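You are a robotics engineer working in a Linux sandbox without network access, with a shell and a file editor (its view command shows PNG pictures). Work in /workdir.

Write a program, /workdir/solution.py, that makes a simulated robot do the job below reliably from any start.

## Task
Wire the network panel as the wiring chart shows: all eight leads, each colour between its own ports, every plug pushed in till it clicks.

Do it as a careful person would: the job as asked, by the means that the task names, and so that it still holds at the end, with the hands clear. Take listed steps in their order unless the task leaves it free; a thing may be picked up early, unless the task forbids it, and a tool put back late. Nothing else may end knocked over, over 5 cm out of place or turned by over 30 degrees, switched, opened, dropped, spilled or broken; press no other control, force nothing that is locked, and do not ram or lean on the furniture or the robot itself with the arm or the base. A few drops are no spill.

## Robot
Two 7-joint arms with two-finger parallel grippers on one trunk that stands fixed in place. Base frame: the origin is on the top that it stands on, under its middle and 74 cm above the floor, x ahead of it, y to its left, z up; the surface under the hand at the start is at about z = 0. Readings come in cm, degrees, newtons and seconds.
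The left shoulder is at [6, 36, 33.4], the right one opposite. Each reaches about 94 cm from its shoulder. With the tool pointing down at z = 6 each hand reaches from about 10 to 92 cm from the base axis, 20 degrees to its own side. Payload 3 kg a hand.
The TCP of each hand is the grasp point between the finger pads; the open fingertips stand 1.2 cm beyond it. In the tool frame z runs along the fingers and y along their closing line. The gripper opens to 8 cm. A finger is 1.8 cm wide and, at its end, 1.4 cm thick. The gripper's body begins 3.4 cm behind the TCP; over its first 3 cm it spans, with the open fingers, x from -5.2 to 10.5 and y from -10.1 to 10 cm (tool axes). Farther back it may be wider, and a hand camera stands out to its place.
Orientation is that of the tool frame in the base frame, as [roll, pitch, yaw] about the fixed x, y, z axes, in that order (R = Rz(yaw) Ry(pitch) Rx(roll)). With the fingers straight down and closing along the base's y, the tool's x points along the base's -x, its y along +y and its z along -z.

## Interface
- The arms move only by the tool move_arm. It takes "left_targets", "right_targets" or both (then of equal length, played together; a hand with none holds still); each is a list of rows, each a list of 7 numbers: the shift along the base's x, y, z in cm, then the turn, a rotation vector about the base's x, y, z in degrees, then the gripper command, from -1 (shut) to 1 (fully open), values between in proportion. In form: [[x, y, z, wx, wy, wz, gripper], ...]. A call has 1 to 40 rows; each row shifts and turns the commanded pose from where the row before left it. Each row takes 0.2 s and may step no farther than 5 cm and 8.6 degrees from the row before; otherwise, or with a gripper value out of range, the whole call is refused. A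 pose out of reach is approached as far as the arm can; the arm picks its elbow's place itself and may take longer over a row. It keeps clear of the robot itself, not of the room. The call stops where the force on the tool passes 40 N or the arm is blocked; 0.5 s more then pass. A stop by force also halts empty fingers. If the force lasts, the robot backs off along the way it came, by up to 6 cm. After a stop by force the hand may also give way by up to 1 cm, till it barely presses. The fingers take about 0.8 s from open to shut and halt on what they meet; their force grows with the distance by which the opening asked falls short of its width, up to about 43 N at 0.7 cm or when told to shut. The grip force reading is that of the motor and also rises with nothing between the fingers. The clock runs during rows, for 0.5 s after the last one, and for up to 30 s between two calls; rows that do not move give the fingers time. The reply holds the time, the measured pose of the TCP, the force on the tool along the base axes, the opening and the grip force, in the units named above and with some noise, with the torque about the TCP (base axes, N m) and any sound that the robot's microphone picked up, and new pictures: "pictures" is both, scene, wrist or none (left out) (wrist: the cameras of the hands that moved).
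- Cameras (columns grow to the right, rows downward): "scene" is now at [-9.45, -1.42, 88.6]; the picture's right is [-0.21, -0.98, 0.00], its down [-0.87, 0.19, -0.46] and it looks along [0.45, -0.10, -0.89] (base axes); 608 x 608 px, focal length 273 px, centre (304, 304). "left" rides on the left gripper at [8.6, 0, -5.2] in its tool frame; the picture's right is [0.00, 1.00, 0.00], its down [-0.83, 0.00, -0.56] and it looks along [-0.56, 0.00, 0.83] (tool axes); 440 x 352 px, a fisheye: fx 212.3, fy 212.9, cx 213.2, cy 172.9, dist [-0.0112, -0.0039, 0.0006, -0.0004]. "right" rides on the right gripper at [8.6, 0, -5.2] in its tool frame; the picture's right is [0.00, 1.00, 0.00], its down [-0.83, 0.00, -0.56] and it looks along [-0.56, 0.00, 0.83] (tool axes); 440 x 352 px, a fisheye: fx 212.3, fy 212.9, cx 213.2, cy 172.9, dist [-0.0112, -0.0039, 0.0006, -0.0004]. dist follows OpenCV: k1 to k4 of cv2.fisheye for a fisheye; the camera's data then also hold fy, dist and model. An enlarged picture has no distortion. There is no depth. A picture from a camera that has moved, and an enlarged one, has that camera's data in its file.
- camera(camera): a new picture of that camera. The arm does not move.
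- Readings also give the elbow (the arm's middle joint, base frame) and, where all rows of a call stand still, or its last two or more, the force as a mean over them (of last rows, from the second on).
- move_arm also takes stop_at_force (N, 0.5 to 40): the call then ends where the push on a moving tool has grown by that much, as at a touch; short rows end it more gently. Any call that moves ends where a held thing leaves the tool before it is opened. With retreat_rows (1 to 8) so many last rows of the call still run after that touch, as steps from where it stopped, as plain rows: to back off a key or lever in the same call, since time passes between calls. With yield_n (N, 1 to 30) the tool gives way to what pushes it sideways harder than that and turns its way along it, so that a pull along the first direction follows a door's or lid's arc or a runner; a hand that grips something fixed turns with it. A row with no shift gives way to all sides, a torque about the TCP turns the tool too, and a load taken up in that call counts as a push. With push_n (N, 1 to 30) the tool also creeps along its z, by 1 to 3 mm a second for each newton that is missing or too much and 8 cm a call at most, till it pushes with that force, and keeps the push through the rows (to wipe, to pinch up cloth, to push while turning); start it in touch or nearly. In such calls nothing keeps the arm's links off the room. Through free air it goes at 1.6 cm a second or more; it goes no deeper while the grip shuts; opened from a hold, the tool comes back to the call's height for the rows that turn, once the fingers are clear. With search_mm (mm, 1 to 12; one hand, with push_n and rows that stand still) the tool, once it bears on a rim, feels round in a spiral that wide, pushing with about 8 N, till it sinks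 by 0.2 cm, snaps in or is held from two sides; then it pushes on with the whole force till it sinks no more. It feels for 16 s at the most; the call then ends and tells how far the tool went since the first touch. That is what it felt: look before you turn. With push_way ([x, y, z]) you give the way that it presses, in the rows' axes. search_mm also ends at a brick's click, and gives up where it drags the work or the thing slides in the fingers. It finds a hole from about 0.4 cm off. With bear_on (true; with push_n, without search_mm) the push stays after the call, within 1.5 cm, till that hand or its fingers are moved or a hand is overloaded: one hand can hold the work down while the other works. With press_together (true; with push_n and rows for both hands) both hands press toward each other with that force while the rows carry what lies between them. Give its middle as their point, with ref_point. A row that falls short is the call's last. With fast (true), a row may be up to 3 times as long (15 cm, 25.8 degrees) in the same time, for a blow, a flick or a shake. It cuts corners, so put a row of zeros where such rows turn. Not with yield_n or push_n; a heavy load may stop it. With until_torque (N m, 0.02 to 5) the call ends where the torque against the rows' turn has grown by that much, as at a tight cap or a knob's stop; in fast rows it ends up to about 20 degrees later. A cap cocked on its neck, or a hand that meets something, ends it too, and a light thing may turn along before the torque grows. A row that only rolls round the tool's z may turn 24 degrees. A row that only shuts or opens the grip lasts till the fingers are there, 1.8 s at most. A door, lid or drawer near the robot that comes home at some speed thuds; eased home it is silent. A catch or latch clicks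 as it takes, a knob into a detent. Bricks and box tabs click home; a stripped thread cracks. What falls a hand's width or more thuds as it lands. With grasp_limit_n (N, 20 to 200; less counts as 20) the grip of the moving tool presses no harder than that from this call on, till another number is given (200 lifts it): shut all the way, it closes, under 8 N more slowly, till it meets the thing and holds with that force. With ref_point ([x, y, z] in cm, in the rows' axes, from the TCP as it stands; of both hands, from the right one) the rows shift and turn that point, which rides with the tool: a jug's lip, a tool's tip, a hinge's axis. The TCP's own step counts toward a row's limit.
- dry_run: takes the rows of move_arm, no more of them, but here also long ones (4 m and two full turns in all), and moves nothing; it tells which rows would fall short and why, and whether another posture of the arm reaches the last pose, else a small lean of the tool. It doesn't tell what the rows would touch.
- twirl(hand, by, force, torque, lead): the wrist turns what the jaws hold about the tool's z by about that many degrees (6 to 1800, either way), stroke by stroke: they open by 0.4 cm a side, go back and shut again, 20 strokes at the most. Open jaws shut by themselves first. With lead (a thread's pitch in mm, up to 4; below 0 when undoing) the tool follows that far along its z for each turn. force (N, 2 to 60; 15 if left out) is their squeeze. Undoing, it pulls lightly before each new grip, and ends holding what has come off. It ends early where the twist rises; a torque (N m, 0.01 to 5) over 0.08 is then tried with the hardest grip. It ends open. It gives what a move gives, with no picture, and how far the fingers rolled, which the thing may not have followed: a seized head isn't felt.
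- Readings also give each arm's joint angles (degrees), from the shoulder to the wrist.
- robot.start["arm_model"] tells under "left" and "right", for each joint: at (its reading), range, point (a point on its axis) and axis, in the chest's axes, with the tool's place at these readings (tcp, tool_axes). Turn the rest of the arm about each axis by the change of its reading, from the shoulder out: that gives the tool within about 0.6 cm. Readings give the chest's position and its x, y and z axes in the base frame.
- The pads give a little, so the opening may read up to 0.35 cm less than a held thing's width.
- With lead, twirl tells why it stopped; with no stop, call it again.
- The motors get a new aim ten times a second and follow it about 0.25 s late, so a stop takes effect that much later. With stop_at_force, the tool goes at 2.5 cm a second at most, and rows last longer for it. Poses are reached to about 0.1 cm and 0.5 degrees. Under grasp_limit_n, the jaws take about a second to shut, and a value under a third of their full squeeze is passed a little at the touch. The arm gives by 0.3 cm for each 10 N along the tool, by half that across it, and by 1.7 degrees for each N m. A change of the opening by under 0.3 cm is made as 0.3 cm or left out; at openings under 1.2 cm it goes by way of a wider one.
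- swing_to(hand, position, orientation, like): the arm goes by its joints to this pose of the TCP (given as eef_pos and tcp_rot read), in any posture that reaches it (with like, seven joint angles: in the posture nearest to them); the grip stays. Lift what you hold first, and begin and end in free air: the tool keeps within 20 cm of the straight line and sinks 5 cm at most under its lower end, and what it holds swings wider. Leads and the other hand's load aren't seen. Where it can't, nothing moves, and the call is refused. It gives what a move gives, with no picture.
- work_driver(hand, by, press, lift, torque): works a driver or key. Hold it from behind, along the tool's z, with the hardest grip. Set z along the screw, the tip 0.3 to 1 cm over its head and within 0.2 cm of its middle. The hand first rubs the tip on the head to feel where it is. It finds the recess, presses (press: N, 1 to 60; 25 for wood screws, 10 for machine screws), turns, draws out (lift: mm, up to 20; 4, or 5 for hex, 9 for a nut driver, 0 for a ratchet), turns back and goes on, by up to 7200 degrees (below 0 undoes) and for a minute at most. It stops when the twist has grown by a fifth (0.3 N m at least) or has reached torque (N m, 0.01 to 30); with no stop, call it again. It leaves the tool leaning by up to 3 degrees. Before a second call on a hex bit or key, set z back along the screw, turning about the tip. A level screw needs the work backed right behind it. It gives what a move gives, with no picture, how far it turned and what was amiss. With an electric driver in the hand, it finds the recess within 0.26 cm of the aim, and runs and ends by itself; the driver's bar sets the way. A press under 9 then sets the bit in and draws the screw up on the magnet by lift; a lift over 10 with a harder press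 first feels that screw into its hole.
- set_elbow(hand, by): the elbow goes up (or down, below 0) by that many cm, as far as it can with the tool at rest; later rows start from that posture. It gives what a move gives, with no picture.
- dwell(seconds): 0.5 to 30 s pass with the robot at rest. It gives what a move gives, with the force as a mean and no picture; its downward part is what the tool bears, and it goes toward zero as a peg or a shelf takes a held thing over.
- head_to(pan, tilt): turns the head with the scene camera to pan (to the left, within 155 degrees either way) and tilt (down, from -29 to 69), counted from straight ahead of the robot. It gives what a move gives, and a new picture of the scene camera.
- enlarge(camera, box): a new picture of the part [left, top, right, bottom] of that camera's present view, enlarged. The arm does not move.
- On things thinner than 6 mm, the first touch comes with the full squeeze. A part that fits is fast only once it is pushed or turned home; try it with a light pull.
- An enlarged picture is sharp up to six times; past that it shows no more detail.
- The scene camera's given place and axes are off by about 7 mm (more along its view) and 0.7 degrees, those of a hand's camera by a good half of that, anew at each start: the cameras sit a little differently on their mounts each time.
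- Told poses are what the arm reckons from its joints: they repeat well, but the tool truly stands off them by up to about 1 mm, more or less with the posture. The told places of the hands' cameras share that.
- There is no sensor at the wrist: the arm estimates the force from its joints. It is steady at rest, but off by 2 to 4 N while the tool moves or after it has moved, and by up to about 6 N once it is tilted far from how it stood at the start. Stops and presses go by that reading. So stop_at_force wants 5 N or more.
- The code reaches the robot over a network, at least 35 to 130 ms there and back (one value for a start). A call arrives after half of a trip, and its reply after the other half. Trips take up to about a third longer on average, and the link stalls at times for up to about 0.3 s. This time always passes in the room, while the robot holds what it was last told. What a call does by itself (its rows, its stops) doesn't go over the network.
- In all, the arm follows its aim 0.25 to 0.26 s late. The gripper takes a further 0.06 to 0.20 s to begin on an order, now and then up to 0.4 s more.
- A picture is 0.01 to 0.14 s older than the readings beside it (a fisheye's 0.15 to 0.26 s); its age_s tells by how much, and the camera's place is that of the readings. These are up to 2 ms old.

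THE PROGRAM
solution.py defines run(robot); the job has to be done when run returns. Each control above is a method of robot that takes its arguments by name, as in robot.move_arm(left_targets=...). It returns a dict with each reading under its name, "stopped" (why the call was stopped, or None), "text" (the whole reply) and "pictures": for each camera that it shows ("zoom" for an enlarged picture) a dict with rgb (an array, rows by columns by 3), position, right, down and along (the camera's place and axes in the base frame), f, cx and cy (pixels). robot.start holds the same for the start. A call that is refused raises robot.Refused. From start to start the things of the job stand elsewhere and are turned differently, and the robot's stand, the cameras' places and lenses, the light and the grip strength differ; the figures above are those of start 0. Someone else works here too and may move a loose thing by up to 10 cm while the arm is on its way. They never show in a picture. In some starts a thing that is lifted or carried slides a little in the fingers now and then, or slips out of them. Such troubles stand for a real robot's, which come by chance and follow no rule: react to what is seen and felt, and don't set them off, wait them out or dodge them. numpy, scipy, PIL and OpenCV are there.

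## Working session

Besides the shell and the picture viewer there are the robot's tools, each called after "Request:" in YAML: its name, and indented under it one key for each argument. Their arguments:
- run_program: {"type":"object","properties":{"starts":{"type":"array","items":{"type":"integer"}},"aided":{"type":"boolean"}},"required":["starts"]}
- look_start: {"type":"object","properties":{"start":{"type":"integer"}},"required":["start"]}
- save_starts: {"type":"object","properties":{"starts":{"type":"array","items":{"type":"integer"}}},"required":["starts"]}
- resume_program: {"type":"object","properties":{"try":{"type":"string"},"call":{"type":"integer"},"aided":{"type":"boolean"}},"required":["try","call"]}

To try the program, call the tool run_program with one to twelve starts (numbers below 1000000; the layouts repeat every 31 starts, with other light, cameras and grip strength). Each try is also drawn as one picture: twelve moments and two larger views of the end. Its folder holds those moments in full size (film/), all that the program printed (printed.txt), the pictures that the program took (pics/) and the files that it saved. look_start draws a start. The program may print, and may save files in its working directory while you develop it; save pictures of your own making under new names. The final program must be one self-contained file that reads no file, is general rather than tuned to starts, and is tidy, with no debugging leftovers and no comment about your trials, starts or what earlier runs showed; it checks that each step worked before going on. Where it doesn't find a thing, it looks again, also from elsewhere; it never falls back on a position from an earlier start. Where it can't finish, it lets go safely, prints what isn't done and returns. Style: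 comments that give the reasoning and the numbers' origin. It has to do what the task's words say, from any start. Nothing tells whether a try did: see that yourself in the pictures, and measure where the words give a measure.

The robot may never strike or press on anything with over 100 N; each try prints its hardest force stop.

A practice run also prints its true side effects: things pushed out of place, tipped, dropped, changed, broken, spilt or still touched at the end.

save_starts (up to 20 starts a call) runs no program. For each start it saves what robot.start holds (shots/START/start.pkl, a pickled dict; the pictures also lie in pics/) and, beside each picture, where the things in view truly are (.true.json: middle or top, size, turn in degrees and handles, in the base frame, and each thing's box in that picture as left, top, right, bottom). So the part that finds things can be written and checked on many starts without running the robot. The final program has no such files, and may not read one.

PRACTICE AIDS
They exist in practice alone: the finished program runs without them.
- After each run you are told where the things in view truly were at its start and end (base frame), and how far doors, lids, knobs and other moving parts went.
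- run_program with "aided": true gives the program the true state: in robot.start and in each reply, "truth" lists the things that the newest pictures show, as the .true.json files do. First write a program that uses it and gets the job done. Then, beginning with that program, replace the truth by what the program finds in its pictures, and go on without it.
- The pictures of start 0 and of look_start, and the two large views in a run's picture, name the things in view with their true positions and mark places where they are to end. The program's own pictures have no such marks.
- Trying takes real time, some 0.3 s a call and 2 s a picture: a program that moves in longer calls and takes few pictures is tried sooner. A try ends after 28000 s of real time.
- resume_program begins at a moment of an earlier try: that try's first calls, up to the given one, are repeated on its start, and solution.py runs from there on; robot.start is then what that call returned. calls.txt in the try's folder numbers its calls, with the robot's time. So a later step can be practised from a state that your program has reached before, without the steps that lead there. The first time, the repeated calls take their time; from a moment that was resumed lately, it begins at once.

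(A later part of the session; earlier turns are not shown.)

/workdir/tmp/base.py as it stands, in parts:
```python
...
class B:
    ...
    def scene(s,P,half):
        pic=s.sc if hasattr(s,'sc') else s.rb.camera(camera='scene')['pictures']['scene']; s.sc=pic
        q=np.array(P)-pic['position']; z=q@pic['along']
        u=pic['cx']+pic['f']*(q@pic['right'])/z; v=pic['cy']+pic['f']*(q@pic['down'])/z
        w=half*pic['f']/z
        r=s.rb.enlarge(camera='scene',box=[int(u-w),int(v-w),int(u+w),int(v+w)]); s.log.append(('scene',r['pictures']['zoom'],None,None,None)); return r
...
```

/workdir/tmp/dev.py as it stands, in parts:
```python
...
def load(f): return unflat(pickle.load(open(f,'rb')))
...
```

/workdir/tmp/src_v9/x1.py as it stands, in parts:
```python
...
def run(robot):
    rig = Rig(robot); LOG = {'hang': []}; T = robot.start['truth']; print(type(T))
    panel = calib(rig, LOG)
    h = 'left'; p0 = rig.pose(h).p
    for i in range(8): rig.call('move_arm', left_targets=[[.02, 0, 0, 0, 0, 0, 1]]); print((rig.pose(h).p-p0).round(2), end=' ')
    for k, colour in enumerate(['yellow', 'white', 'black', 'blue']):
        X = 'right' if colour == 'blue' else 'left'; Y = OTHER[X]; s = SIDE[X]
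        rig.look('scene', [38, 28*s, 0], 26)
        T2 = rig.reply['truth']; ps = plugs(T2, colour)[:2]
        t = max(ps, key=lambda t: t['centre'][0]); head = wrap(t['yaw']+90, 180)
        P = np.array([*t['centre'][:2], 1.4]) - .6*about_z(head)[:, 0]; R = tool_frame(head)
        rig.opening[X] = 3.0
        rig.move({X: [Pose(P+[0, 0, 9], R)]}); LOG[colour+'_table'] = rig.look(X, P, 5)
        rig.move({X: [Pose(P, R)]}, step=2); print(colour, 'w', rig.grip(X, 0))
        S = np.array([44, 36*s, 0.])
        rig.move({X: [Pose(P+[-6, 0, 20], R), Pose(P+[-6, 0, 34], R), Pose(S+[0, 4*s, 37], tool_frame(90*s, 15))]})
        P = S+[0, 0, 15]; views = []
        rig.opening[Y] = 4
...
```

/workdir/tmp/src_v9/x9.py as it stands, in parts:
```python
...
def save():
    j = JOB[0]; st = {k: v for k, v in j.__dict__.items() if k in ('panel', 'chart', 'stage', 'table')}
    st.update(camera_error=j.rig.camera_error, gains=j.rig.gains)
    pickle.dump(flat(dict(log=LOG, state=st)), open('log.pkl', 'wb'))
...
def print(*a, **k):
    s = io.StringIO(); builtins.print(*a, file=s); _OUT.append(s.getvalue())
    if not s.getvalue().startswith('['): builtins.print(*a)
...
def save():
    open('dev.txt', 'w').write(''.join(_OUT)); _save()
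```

View /workdir/tmp/a28.png

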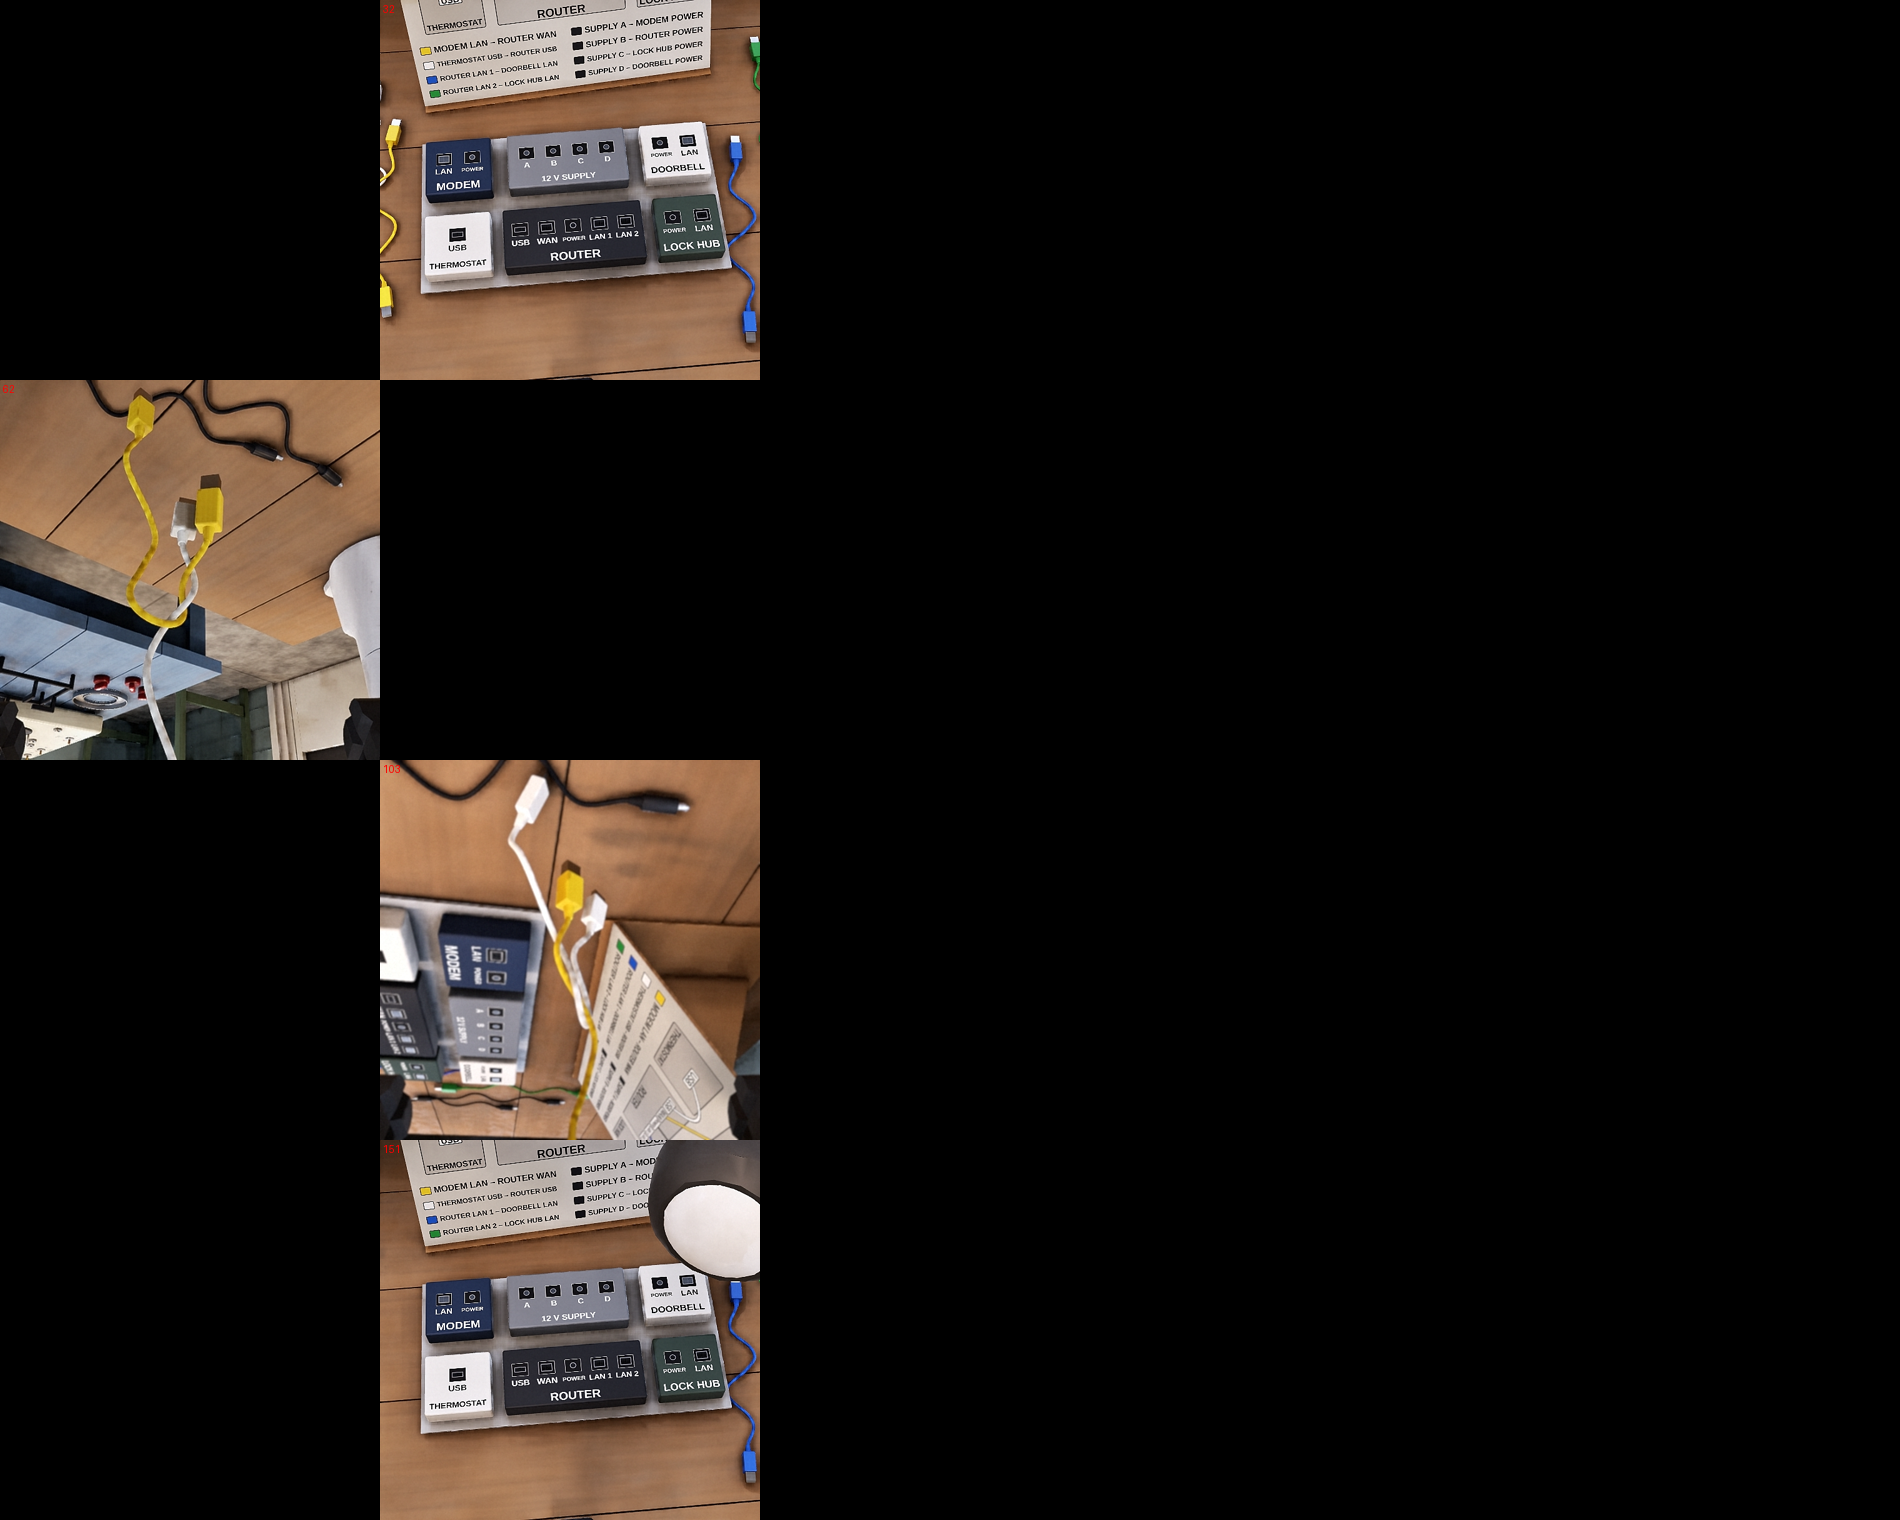

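View /workdir/tmp/a.png

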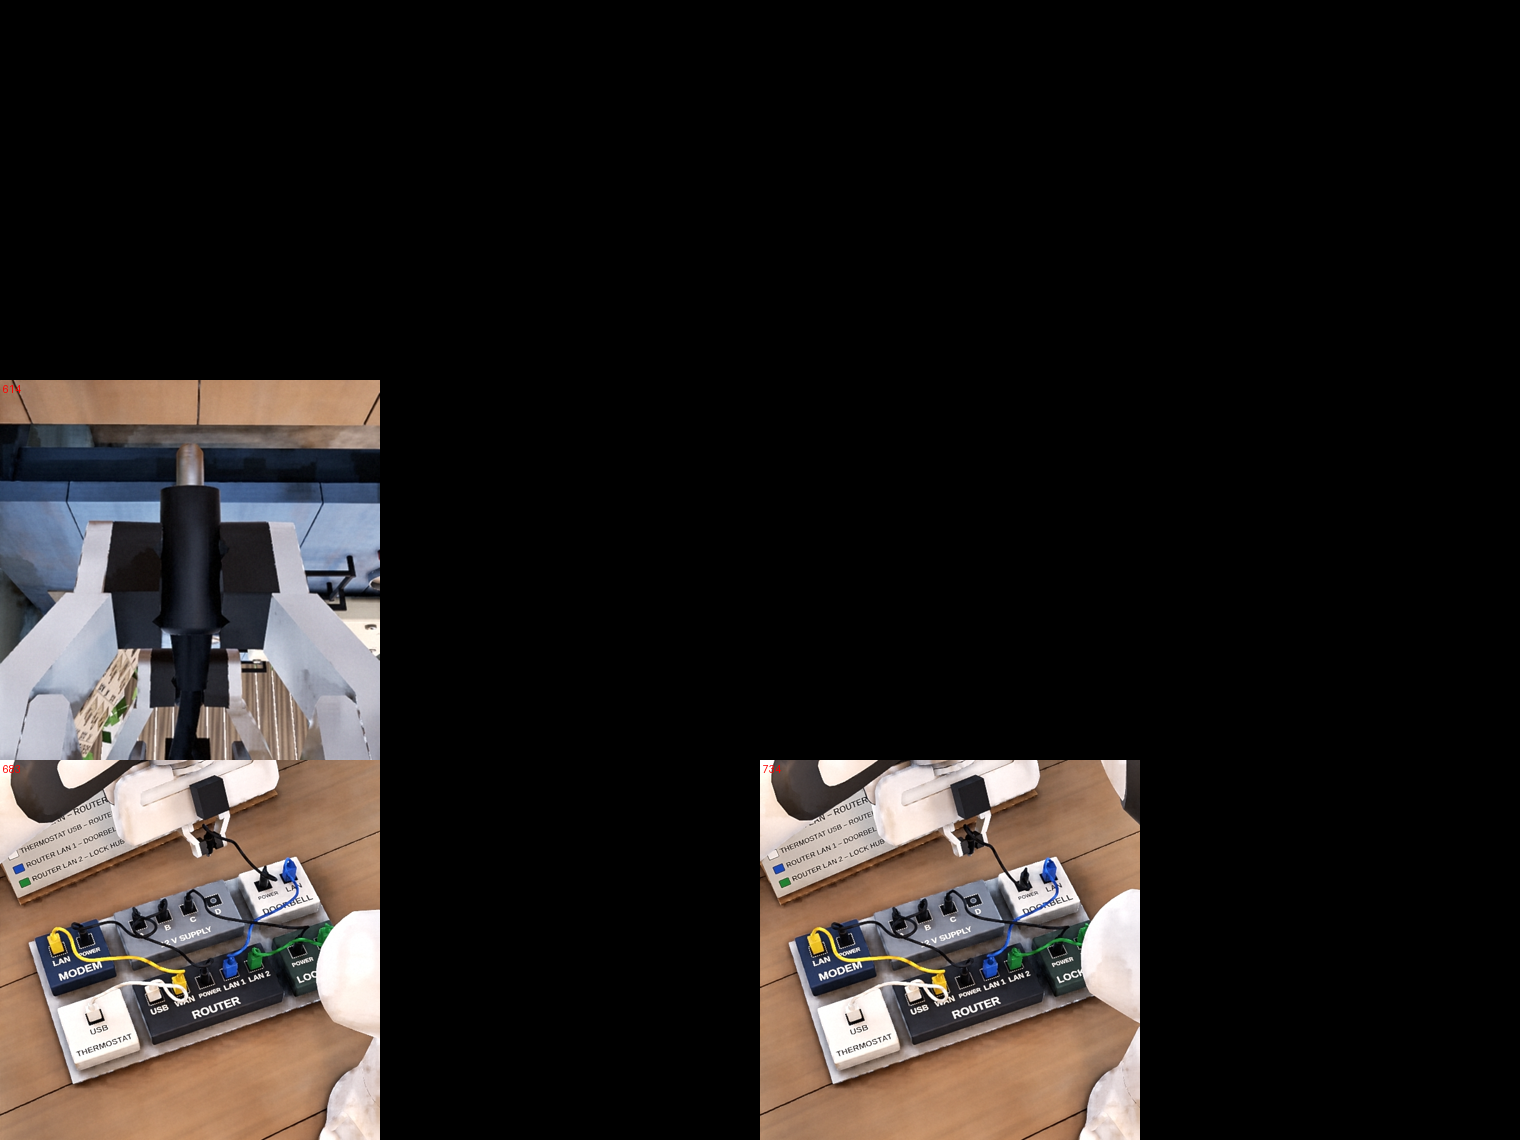

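```bash
cd /workdir && cat > tmp/sh.py <<'E'
import sys,glob
from PIL import Image,ImageDraw
run=glob.glob(f'/workdir/runs/{sys.argv[1]}*')[0]; cols=int(sys.argv[2]); cell=int(sys.argv[3]); ns=sys.argv[4:]
calls=[l.split()[0] for l in open(run+'/calls.txt') if 'enlarge' in l]
files=sorted(glob.glob(run+'/pics/*_zoom.png'),key=lambda f:int(f.split('/')[-1].split('_')[0])); M=dict(zip(calls,files))
rows=-(-len(ns)//cols); S=Image.new('RGB',(cols*cell,rows*cell))
for k,n in enumerate(ns):
    if n not in M: continue
    im=Image.open(M[n]).convert('RGB'); im.thumbnail((cell,cell)); ImageDraw.Draw(im).text((3,3),n,fill=(255,0,0))
    S.paste(im,((k%cols)*cell,(k//cols)*cell))
S.save('/workdir/tmp/a.png'); print(len(calls),len(files))
E
python tmp/sh.py 056_start28 5 380 28 32 41 45 58 62 68 70 77 81 103 129 158 159 166 178 230 248 235 237
cat > src/x7.py <<'E'


def run(robot):
    r = robot.start
    for k, v in r.items():
        if k.startswith(('left_', 'right_')) and k.endswith(('pos', 'rot', 'angles', 'elbow')): print(k, v)
    print(r['text'][:400])
E
./mk src/x7.py
```

```text
449 449
```

View /workdir/tmp/a.png

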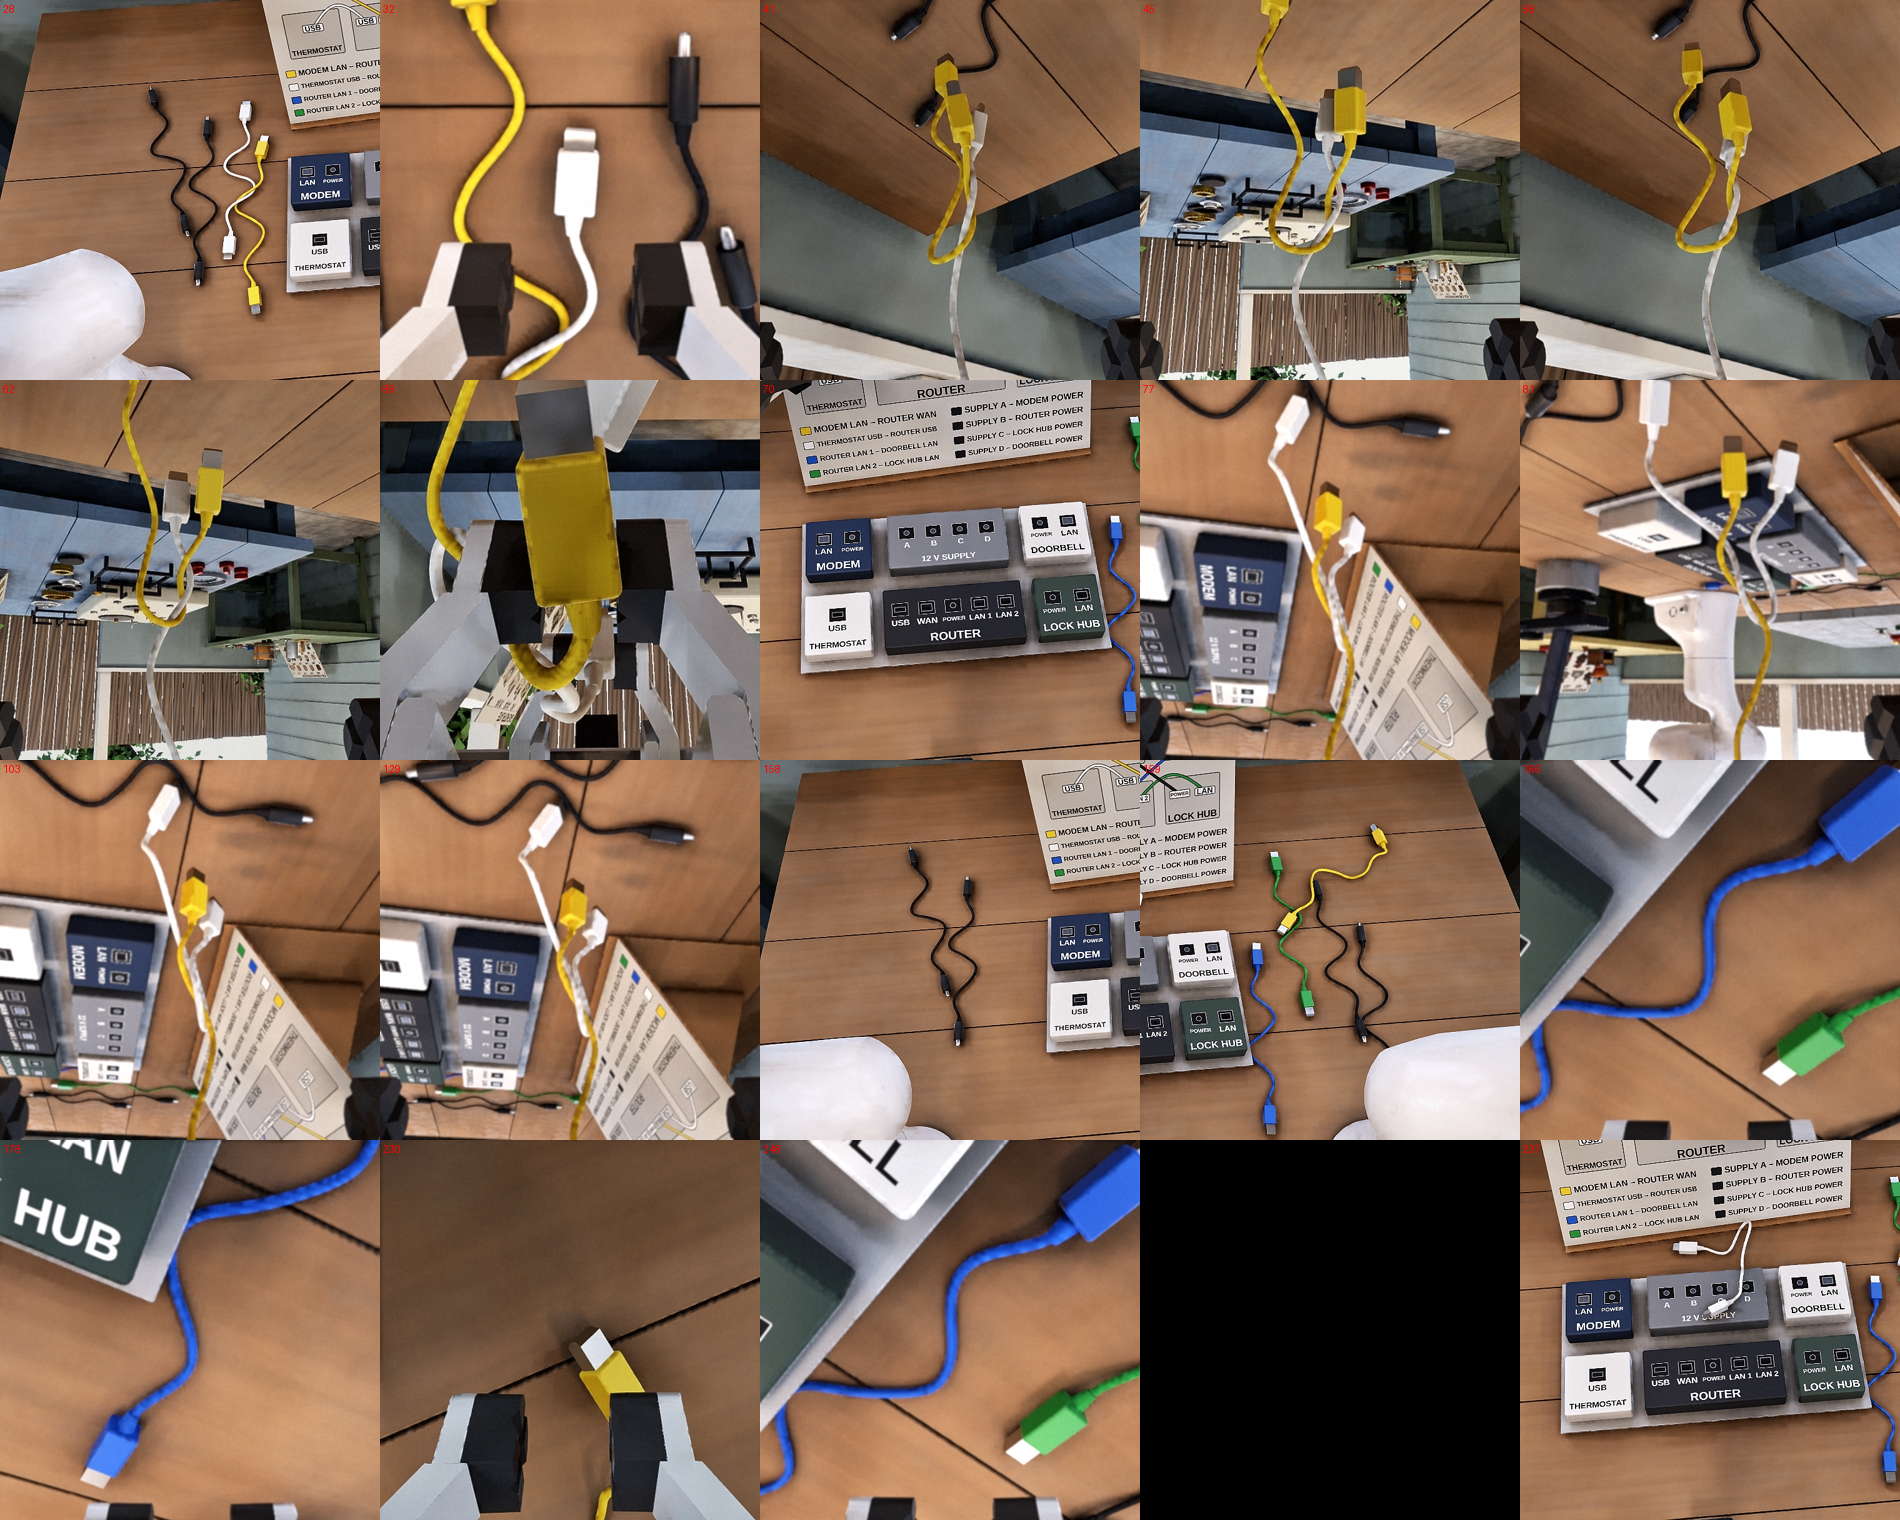

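```bash
cd /workdir && sed -n 580,960p runs/056_start28/calls.txt | awk '{printf "%s%s ", $1,substr($4,1,2)}'
```

```text
580en 581en 582mo 583mo 584mo 585mo 586mo 587mo 588en 589en 590mo 591mo 592mo 593mo 594mo 595en 596en 597en 598en 599dr 600mo 601en 602mo 603mo 604mo 605dr 606mo 607mo 608mo 609dw 610mo 611en 612mo 613en 614mo 615en 616dr 617dr 618mo 619mo 620mo 621mo 622dw 623en 624en 625mo 626mo 627mo 628mo 629mo 630dw 631mo 632en 633mo 634en 635mo 636en 637dr 638mo 639mo 640mo 641mo 642dw 643en 644mo 645mo 646mo 647mo 648dw 649mo 650en 651mo 652en 653mo 654en 655dr 656mo 657mo 658mo 659mo 660en 661mo 662mo 663mo 664mo 665mo 666dw 667mo 668en 669mo 670en 671mo 672en 673dr 674mo 675mo 676dw 677mo 678en 679mo 680en 681mo 682en 683dr 684mo 685mo 686mo 687mo 688en 689dr 690mo 691en 692en 693mo 694mo 695mo 696mo 697mo 698mo 699en 700en 701mo 702mo 703mo 704mo 705mo 706mo 707en 708en 709mo 710mo 711mo 712mo 713dr 714mo 715mo 716mo 717dw 718mo 719en 720mo 721en 722mo 723en 724dw 725mo 726en 727mo 728en 729mo 730en 731dr 732dr 733mo 734mo 735mo 736mo 737dw 738en 739mo 740mo 741mo 742mo 743mo 744dw 745mo 746en 747mo 748en 749mo 750en 751dw 752mo 753en 754mo 755en 756mo 757en 758dr 759mo 760mo 761dw 762mo 763en 764mo 765en 766mo 767en 768dr 769mo 770mo 771mo 772mo 773en 774se 775se 776dr 777mo 778en 779en 780mo 781mo 782mo 783mo 784mo 785mo 786en 787en 788mo 789mo 790mo 791mo 792mo 793mo 794en 795en 796mo 797mo 798mo 799mo 800dr 801mo 802mo 803mo 804dw 805mo 806en 807mo 808en 809mo 810en 811dr 812mo 813mo 814mo 815mo 816en 817se 818se 819dr 820mo 821en 822en 823mo 824mo 825mo 826mo 827mo 828mo 829en 830en 831mo 832mo 833mo 834mo 835mo 836mo 837en 838en 839en 840en 841dr 842mo 843en 844mo 845mo 846mo 847dr 848dr 849mo 850mo 851dw 852mo 853en 854mo 855en 856mo 857en 858dw 859mo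 860en 861mo 862en 863mo 864en 865dr 866mo 867mo 868mo 869mo 870en 871mo 872mo 873mo 874mo 875dw 876mo 877en 878mo 879en 880mo 881en 882dw 883mo 884en 885mo 886en 887mo 888en 889dr 890mo 891mo 892mo 893mo 894en 895dr 896mo 897en 898en 899mo 900mo 901mo 902mo 903mo 904mo 905mo 906en 907en 908mo 909mo 910mo 911mo 912mo 913en 914en 915en 916en 917dr 918mo 919en 920mo 921mo 922mo 923dr 924mo 925mo 926dw 927mo 928en 929mo 930en 931mo 932en 933dr 934mo 935mo 936mo 937mo 938en 939mo 940mo 941mo 942mo 943dw 944mo 945en 946mo 947en 948mo 949en 950dr 951mo 952mo 953mo 954mo 955en 956se 957dr 958mo 959en 960en 
```

```bash
cd /workdir && python tmp/sh.py 056_start28 5 340 700 707 708 738 779 787 794 795 822 837 838 913 914 | tail -1; python - <<'E'
import re
L=[l.split() for l in open('/workdir/runs/056_start28/calls.txt')]
print(' '.join(l[0]+l[3][:2] for l in L[1080:]))
E
```

```text
449 449
1081mo 1082en 1083en 1084mo 1085mo 1086mo 1087mo 1088mo 1089mo 1090en 1091en 1092mo 1093mo 1094mo 1095mo 1096mo 1097en 1098en 1099en 1100en 1101dr 1102mo 1103en 1104mo 1105mo 1106mo 1107dr 1108dr 1109mo 1110mo 1111dw 1112mo 1113en 1114mo 1115en 1116mo 1117en 1118dw 1119mo 1120en 1121mo 1122en 1123mo 1124en 1125dr 1126mo 1127mo 1128mo 1129mo 1130en 1131mo 1132mo 1133mo 1134mo 1135dw 1136mo 1137en 1138mo 1139en 1140mo 1141en 1142dr 1143mo 1144mo 1145mo 1146mo 1147en 1148se 1149dr 1150mo 1151en 1152en 1153mo 1154mo 1155mo 1156mo 1157mo 1158mo 1159en 1160en 1161mo 1162mo 1163mo 1164mo 1165mo 1166mo 1167en 1168en
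```

View /workdir/tmp/a.png

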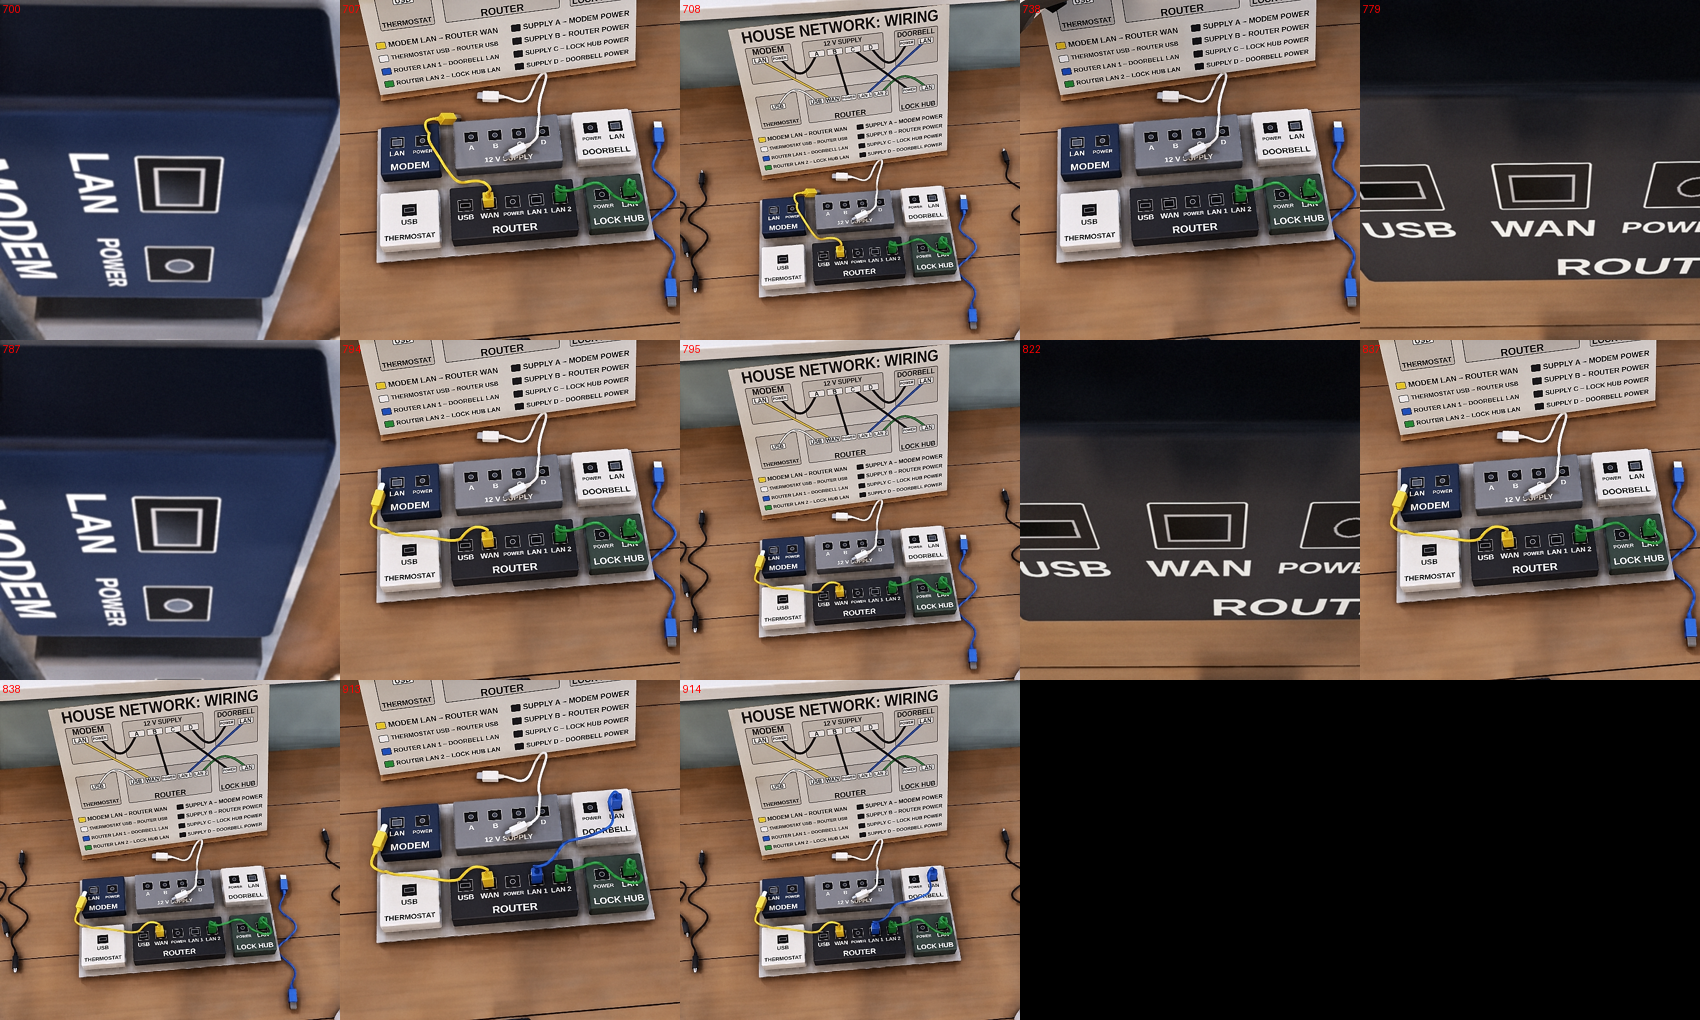

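```bash
cd /workdir && python tmp/sh.py 056_start28 4 420 688 691 699 773 778 786 821 829 | tail -1; sed -n '698,707p;785,794p;828,837p' runs/056_start28/calls.txt | awk '{printf "%s %s %s; ", $1,$2,substr($4,1,3)}'; echo; grep -l "MODEM LAN left lan across" runs/0[345]*/printed.txt runs/05*/dev.txt 2>/dev/null | tr '\n' ' '
```

```text
449 449
698 883.6 mov; 699 883.7 enl; 700 884.1 enl; 701 885.4 mov; 702 887.6 mov; 703 889.8 mov; 704 892.0 mov; 705 892.9 mov; 706 896.9 mov; 707 897.0 enl; 785 1023.7 mov; 786 1023.7 enl; 787 1024.1 enl; 788 1025.5 mov; 789 1027.6 mov; 790 1029.8 mov; 791 1032.0 mov; 792 1033.0 mov; 793 1036.9 mov; 794 1036.9 enl; 828 1101.3 mov; 829 1101.3 enl; 830 1101.7 enl; 831 1103.1 mov; 832 1105.2 mov; 833 1107.4 mov; 834 1109.6 mov; 835 1110.6 mov; 836 1114.5 mov; 837 1114.6 enl; 
runs/039_start127/printed.txt runs/040_start130/printed.txt runs/043_start161/printed.txt runs/050_start189/printed.txt runs/054_start220/dev.txt runs/054_start223/dev.txt 
```

View /workdir/tmp/a.png

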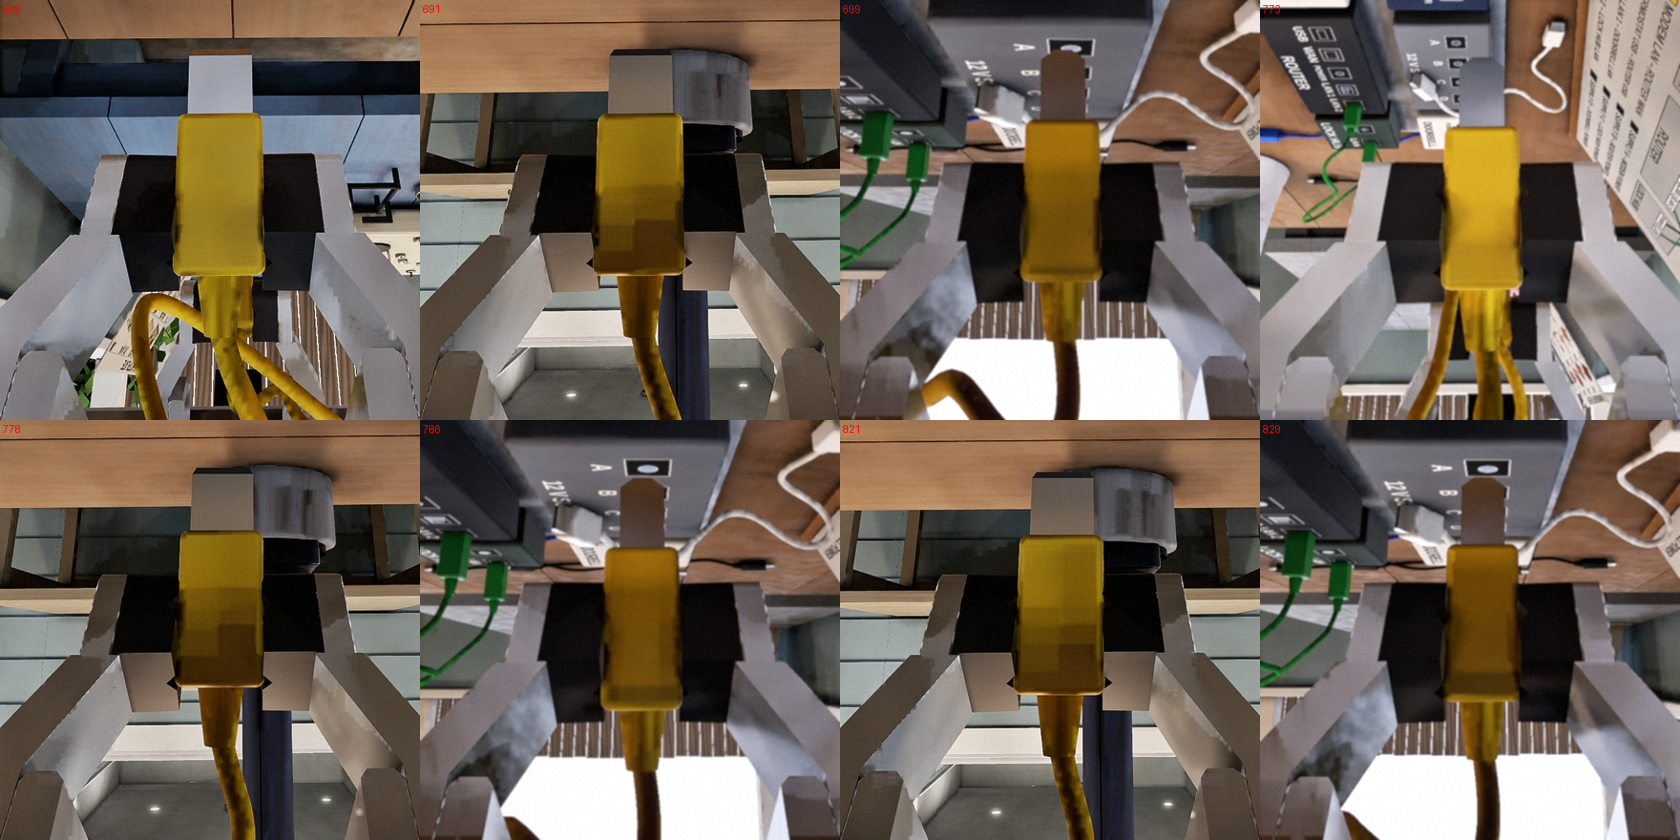

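```bash
cd /workdir && cat > solution.py <<'E'
import numpy as np
def run(robot):
    print(robot.start['left_eef_pos'], robot.start['left_tcp_rot'])
    def see(tag):
        r = robot.enlarge(camera='scene', box=[100, 130, 330, 360])
        print(tag, r['left_eef_pos'], r['left_opening'], [(t['name'][:1] + t['name'].split()[-1][:1], np.round(t.get('middle', t.get('top')), 0).tolist()) for t in r['truth'] if t['name'][0] in 'yw'])
    see('lifted')
    for k in range(3):
        rows = [[0, 0, s * 7, 0, 0, 0, -1] for s in (1, -1) * 4]
        r = robot.move_arm(left_targets=rows + [[0] * 6 + [-1]] * 3, fast=True); print(r['stopped'], r['clock'], [l for l in r['text'].splitlines() if l.startswith('heard')])
        see('vertical')
    for k in range(3):
        rows = [[s * 7, 0, 0, 0, 0, 0, -1] for s in (.5, -1, 1, -1, 1, -1, 1, -1, .5)]
        r = robot.move_arm(left_targets=rows + [[0] * 6 + [-1]] * 3, fast=True); print(r['stopped'], r['clock'], [l for l in r['text'].splitlines() if l.startswith('heard')])
        see('level')
E
python - <<'E'
import json,glob
f=sorted(glob.glob('/workdir/shots/0/*/*scene.true.json')+glob.glob('/workdir/shots/0/*scene.true.json'))[0]; d=json.load(open(f)); print(str(d)[:300])
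E
```

```text
{'time_s': 0.0, 'things': [{'name': 'yellow network lead', 'centre': [42.9, 17.8, 0.2], 'corners': [[32.9, 16.1, 0.7], [32.9, 16.1, 0.7], [52.9, 20.4, 0.7], [52.9, 20.4, 0.7]], 'top_z': 0.7, 'box': [214, 277, 231, 321]}, {'name': 'yellow network plug', 'centre': [30.8, 15.6, 0.7], 'size': [1.5, 1.3,
```

Request:
resume_program:
  try: "056_start28"
  call: 37
  aided: true

```text
start 28: the program crashed; ended at 58 s after 1 calls; force stops 0; side effects: np white lead a is still touched; picture: runs/057_start28/film.png
truly, at the start (base frame, cm): yellow network lead middle [33.9, 23.4, 0.4]; yellow network plug middle [21.6, 22.5, 0.7], turned -82.0 degrees; yellow network plug middle [46.0, 22.2, 0.7], turned -101.0 degrees; white usb lead middle [41.6, 25.8, 0.4]; white usb plug middle [30.0, 26.5, 0.6], turned -94.0 degrees; white usb plug middle [53.3, 25.1, 0.5], turned -94.0 degrees; black power lead middle [38.5, 30.9, 0.2]; black power plug middle [26.2, 30.7, 0.6], turned -89.0 degrees; black power plug middle [50.7, 31.1, 0.6], turned -89.0 degrees; black power lead middle [45.7, 36.8, 0.2]; black power plug middle [34.0, 33.2, 0.6], turned -73.0 degrees; black power plug middle [57.4, 40.2, 0.6], turned -73.0 degrees; blue network lead middle [26.8, -24.0, 0.3]; blue network plug middle [14.5, -22.7, 0.7], turned -96.0 degrees; blue network plug middle [39.1, -25.3, 0.7], turned -96.0 degrees; green network lead middle [43.5, -31.3, 0.2]
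truly, at the end (base frame, cm): yellow network lead middle [45.2, 29.4, 21.6]; yellow network plug middle [46.6, 31.9, 10.7], turned -123.0 degrees; yellow network plug middle [45.7, 25.1, 18.6], turned 104.0 degrees; white usb lead middle [43.7, 27.3, 32.0]; white usb plug middle [38.6, 26.6, 41.0], turned -90.0 degrees; white usb plug middle [44.2, 27.4, 18.4], turned -88.0 degrees; black power lead middle [38.5, 30.9, 0.2]; black power plug middle [26.2, 30.8, 0.6], turned -89.0 degrees; black power plug middle [50.7, 31.1, 0.6], turned -89.0 degrees; black power lead middle [45.7, 36.8, 0.2]; black power plug middle [34.0, 33.2, 0.6], turned -73.0 degrees; black power plug middle [57.4, 40.2, 0.6], turned -73.0 degrees; blue network lead middle [26.8, -24.0, 0.3]; blue network plug middle [14.5, -22.7, 0.7], turned -96.0 degrees; blue network plug middle [39.1, -25.3, 0.7], turned -96.0 degrees; green network lead middle [43.5, -31.3, 0.2]
[37.93, 26.57, 42.03] [-179.9, 0.2, 179.8]
Traceback (most recent call last):
  File "solution.py", line 7, in run
    see('lifted')
    ~~~^^^^^^^^^^
  File "solution.py", line 6, in see
    print(tag, r['left_eef_pos'], r['left_opening'], [(t['name'][:1] + t['name'].split()[-1][:1], np.round(t.get('middle', t.get('top')), 0).tolist()) for t in r['truth'] if t['name'][0] in 'yw'])
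               ~^^^^^^^^^^^^^^^^
KeyError: 'left_eef_pos'
```

```bash
cd /workdir && python - <<'E'
s=open('solution.py').read()
s=s.replace("r['left_eef_pos'], r['left_opening'], ","").replace("t.get('middle', t.get('top'))","t['centre']").replace("for t in r['truth'] if","for t in (r['truth']['things'] if isinstance(r['truth'], dict) else r['truth']) if").replace("print(r['stopped'], ","print(r['stopped'], r['left_opening'], ")
open('solution.py','w').write(s)
E
```

```text
(no output)
```

Request:
resume_program:
  try: "056_start28"
  call: 37
  aided: true

```text
start 28: the program ran to its end; ended at 76 s after 13 calls; force stops 0; side effects: np white lead a is still touched; picture: runs/058_start28/film.png
truly, at the start (base frame, cm): yellow network lead middle [33.9, 23.4, 0.4]; yellow network plug middle [21.6, 22.5, 0.7], turned -82.0 degrees; yellow network plug middle [46.0, 22.2, 0.7], turned -101.0 degrees; white usb lead middle [41.6, 25.8, 0.4]; white usb plug middle [30.0, 26.5, 0.6], turned -94.0 degrees; white usb plug middle [53.3, 25.1, 0.5], turned -94.0 degrees; black power lead middle [38.5, 30.9, 0.2]; black power plug middle [26.2, 30.7, 0.6], turned -89.0 degrees; black power plug middle [50.7, 31.1, 0.6], turned -89.0 degrees; black power lead middle [45.7, 36.8, 0.2]; black power plug middle [34.0, 33.2, 0.6], turned -73.0 degrees; black power plug middle [57.4, 40.2, 0.6], turned -73.0 degrees; blue network lead middle [26.8, -24.0, 0.3]; blue network plug middle [14.5, -22.7, 0.7], turned -96.0 degrees; blue network plug middle [39.1, -25.3, 0.7], turned -96.0 degrees; green network lead middle [43.5, -31.3, 0.2]
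truly, at the end (base frame, cm): yellow network lead middle [43.9, 33.9, 0.5]; yellow network plug middle [39.4, 23.3, 0.7], turned -13.0 degrees; yellow network plug middle [52.8, 34.8, 0.7], turned -119.0 degrees; white usb lead middle [43.7, 27.0, 32.4]; white usb plug middle [38.5, 26.5, 41.0], turned -90.0 degrees; white usb plug middle [44.3, 27.0, 19.1], turned -86.0 degrees; black power lead middle [38.5, 31.0, 0.2]; black power plug middle [26.2, 30.8, 0.6], turned -89.0 degrees; black power plug middle [50.7, 31.1, 0.6], turned -90.0 degrees; black power lead middle [45.7, 36.8, 0.2]; black power plug middle [34.0, 33.2, 0.6], turned -73.0 degrees; black power plug middle [57.4, 40.2, 0.6], turned -73.0 degrees; blue network lead middle [26.8, -24.0, 0.3]; blue network plug middle [14.5, -22.7, 0.7], turned -96.0 degrees; blue network plug middle [39.1, -25.3, 0.7], turned -96.0 degrees; green network lead middle [43.5, -31.3, 0.2]
[37.93, 26.57, 42.03] [-179.9, 0.2, 179.8]
lifted [('yl', [45.0, 29.0, 22.0]), ('yp', [47.0, 32.0, 11.0]), ('yp', [46.0, 25.0, 19.0]), ('wl', [44.0, 27.0, 32.0]), ('wp', [39.0, 27.0, 41.0]), ('wp', [44.0, 27.0, 18.0])]
None 1.52 61.0 []
vertical [('yl', [44.0, 34.0, 0.0]), ('yp', [39.0, 23.0, 1.0]), ('yp', [53.0, 35.0, 1.0]), ('wl', [44.0, 27.0, 32.0]), ('wp', [39.0, 26.0, 41.0]), ('wp', [46.0, 26.0, 19.0])]
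None 1.52 63.8 []
vertical [('yl', [44.0, 34.0, 0.0]), ('yp', [39.0, 23.0, 1.0]), ('yp', [53.0, 35.0, 1.0]), ('wl', [44.0, 27.0, 32.0]), ('wp', [39.0, 26.0, 41.0]), ('wp', [45.0, 27.0, 19.0])]
None 1.52 66.7 []
vertical [('yl', [44.0, 34.0, 0.0]), ('yp', [39.0, 23.0, 1.0]), ('yp', [53.0, 35.0, 1.0]), ('wl', [44.0, 27.0, 32.0]), ('wp', [39.0, 27.0, 41.0]), ('wp', [45.0, 27.0, 19.0])]
None 1.52 69.7 []
level [('yl', [44.0, 34.0, 0.0]), ('yp', [39.0, 23.0, 1.0]), ('yp', [53.0, 35.0, 1.0]), ('wl', [44.0, 27.0, 32.0]), ('wp', [39.0, 26.0, 41.0]), ('wp', [44.0, 27.0, 19.0])]
None 1.52 72.7 []
level [('yl', [44.0, 34.0, 0.0]), ('yp', [39.0, 23.0, 1.0]), ('yp', [53.0, 35.0, 1.0]), ('wl', [44.0, 27.0, 32.0]), ('wp', [39.0, 27.0, 41.0]), ('wp', [44.0, 27.0, 19.0])]
None 1.52 75.8 []
level [('yl', [44.0, 34.0, 0.0]), ('yp', [39.0, 23.0, 1.0]), ('yp', [53.0, 35.0, 1.0]), ('wl', [44.0, 27.0, 32.0]), ('wp', [38.0, 26.0, 41.0]), ('wp', [44.0, 27.0, 19.0])]
```

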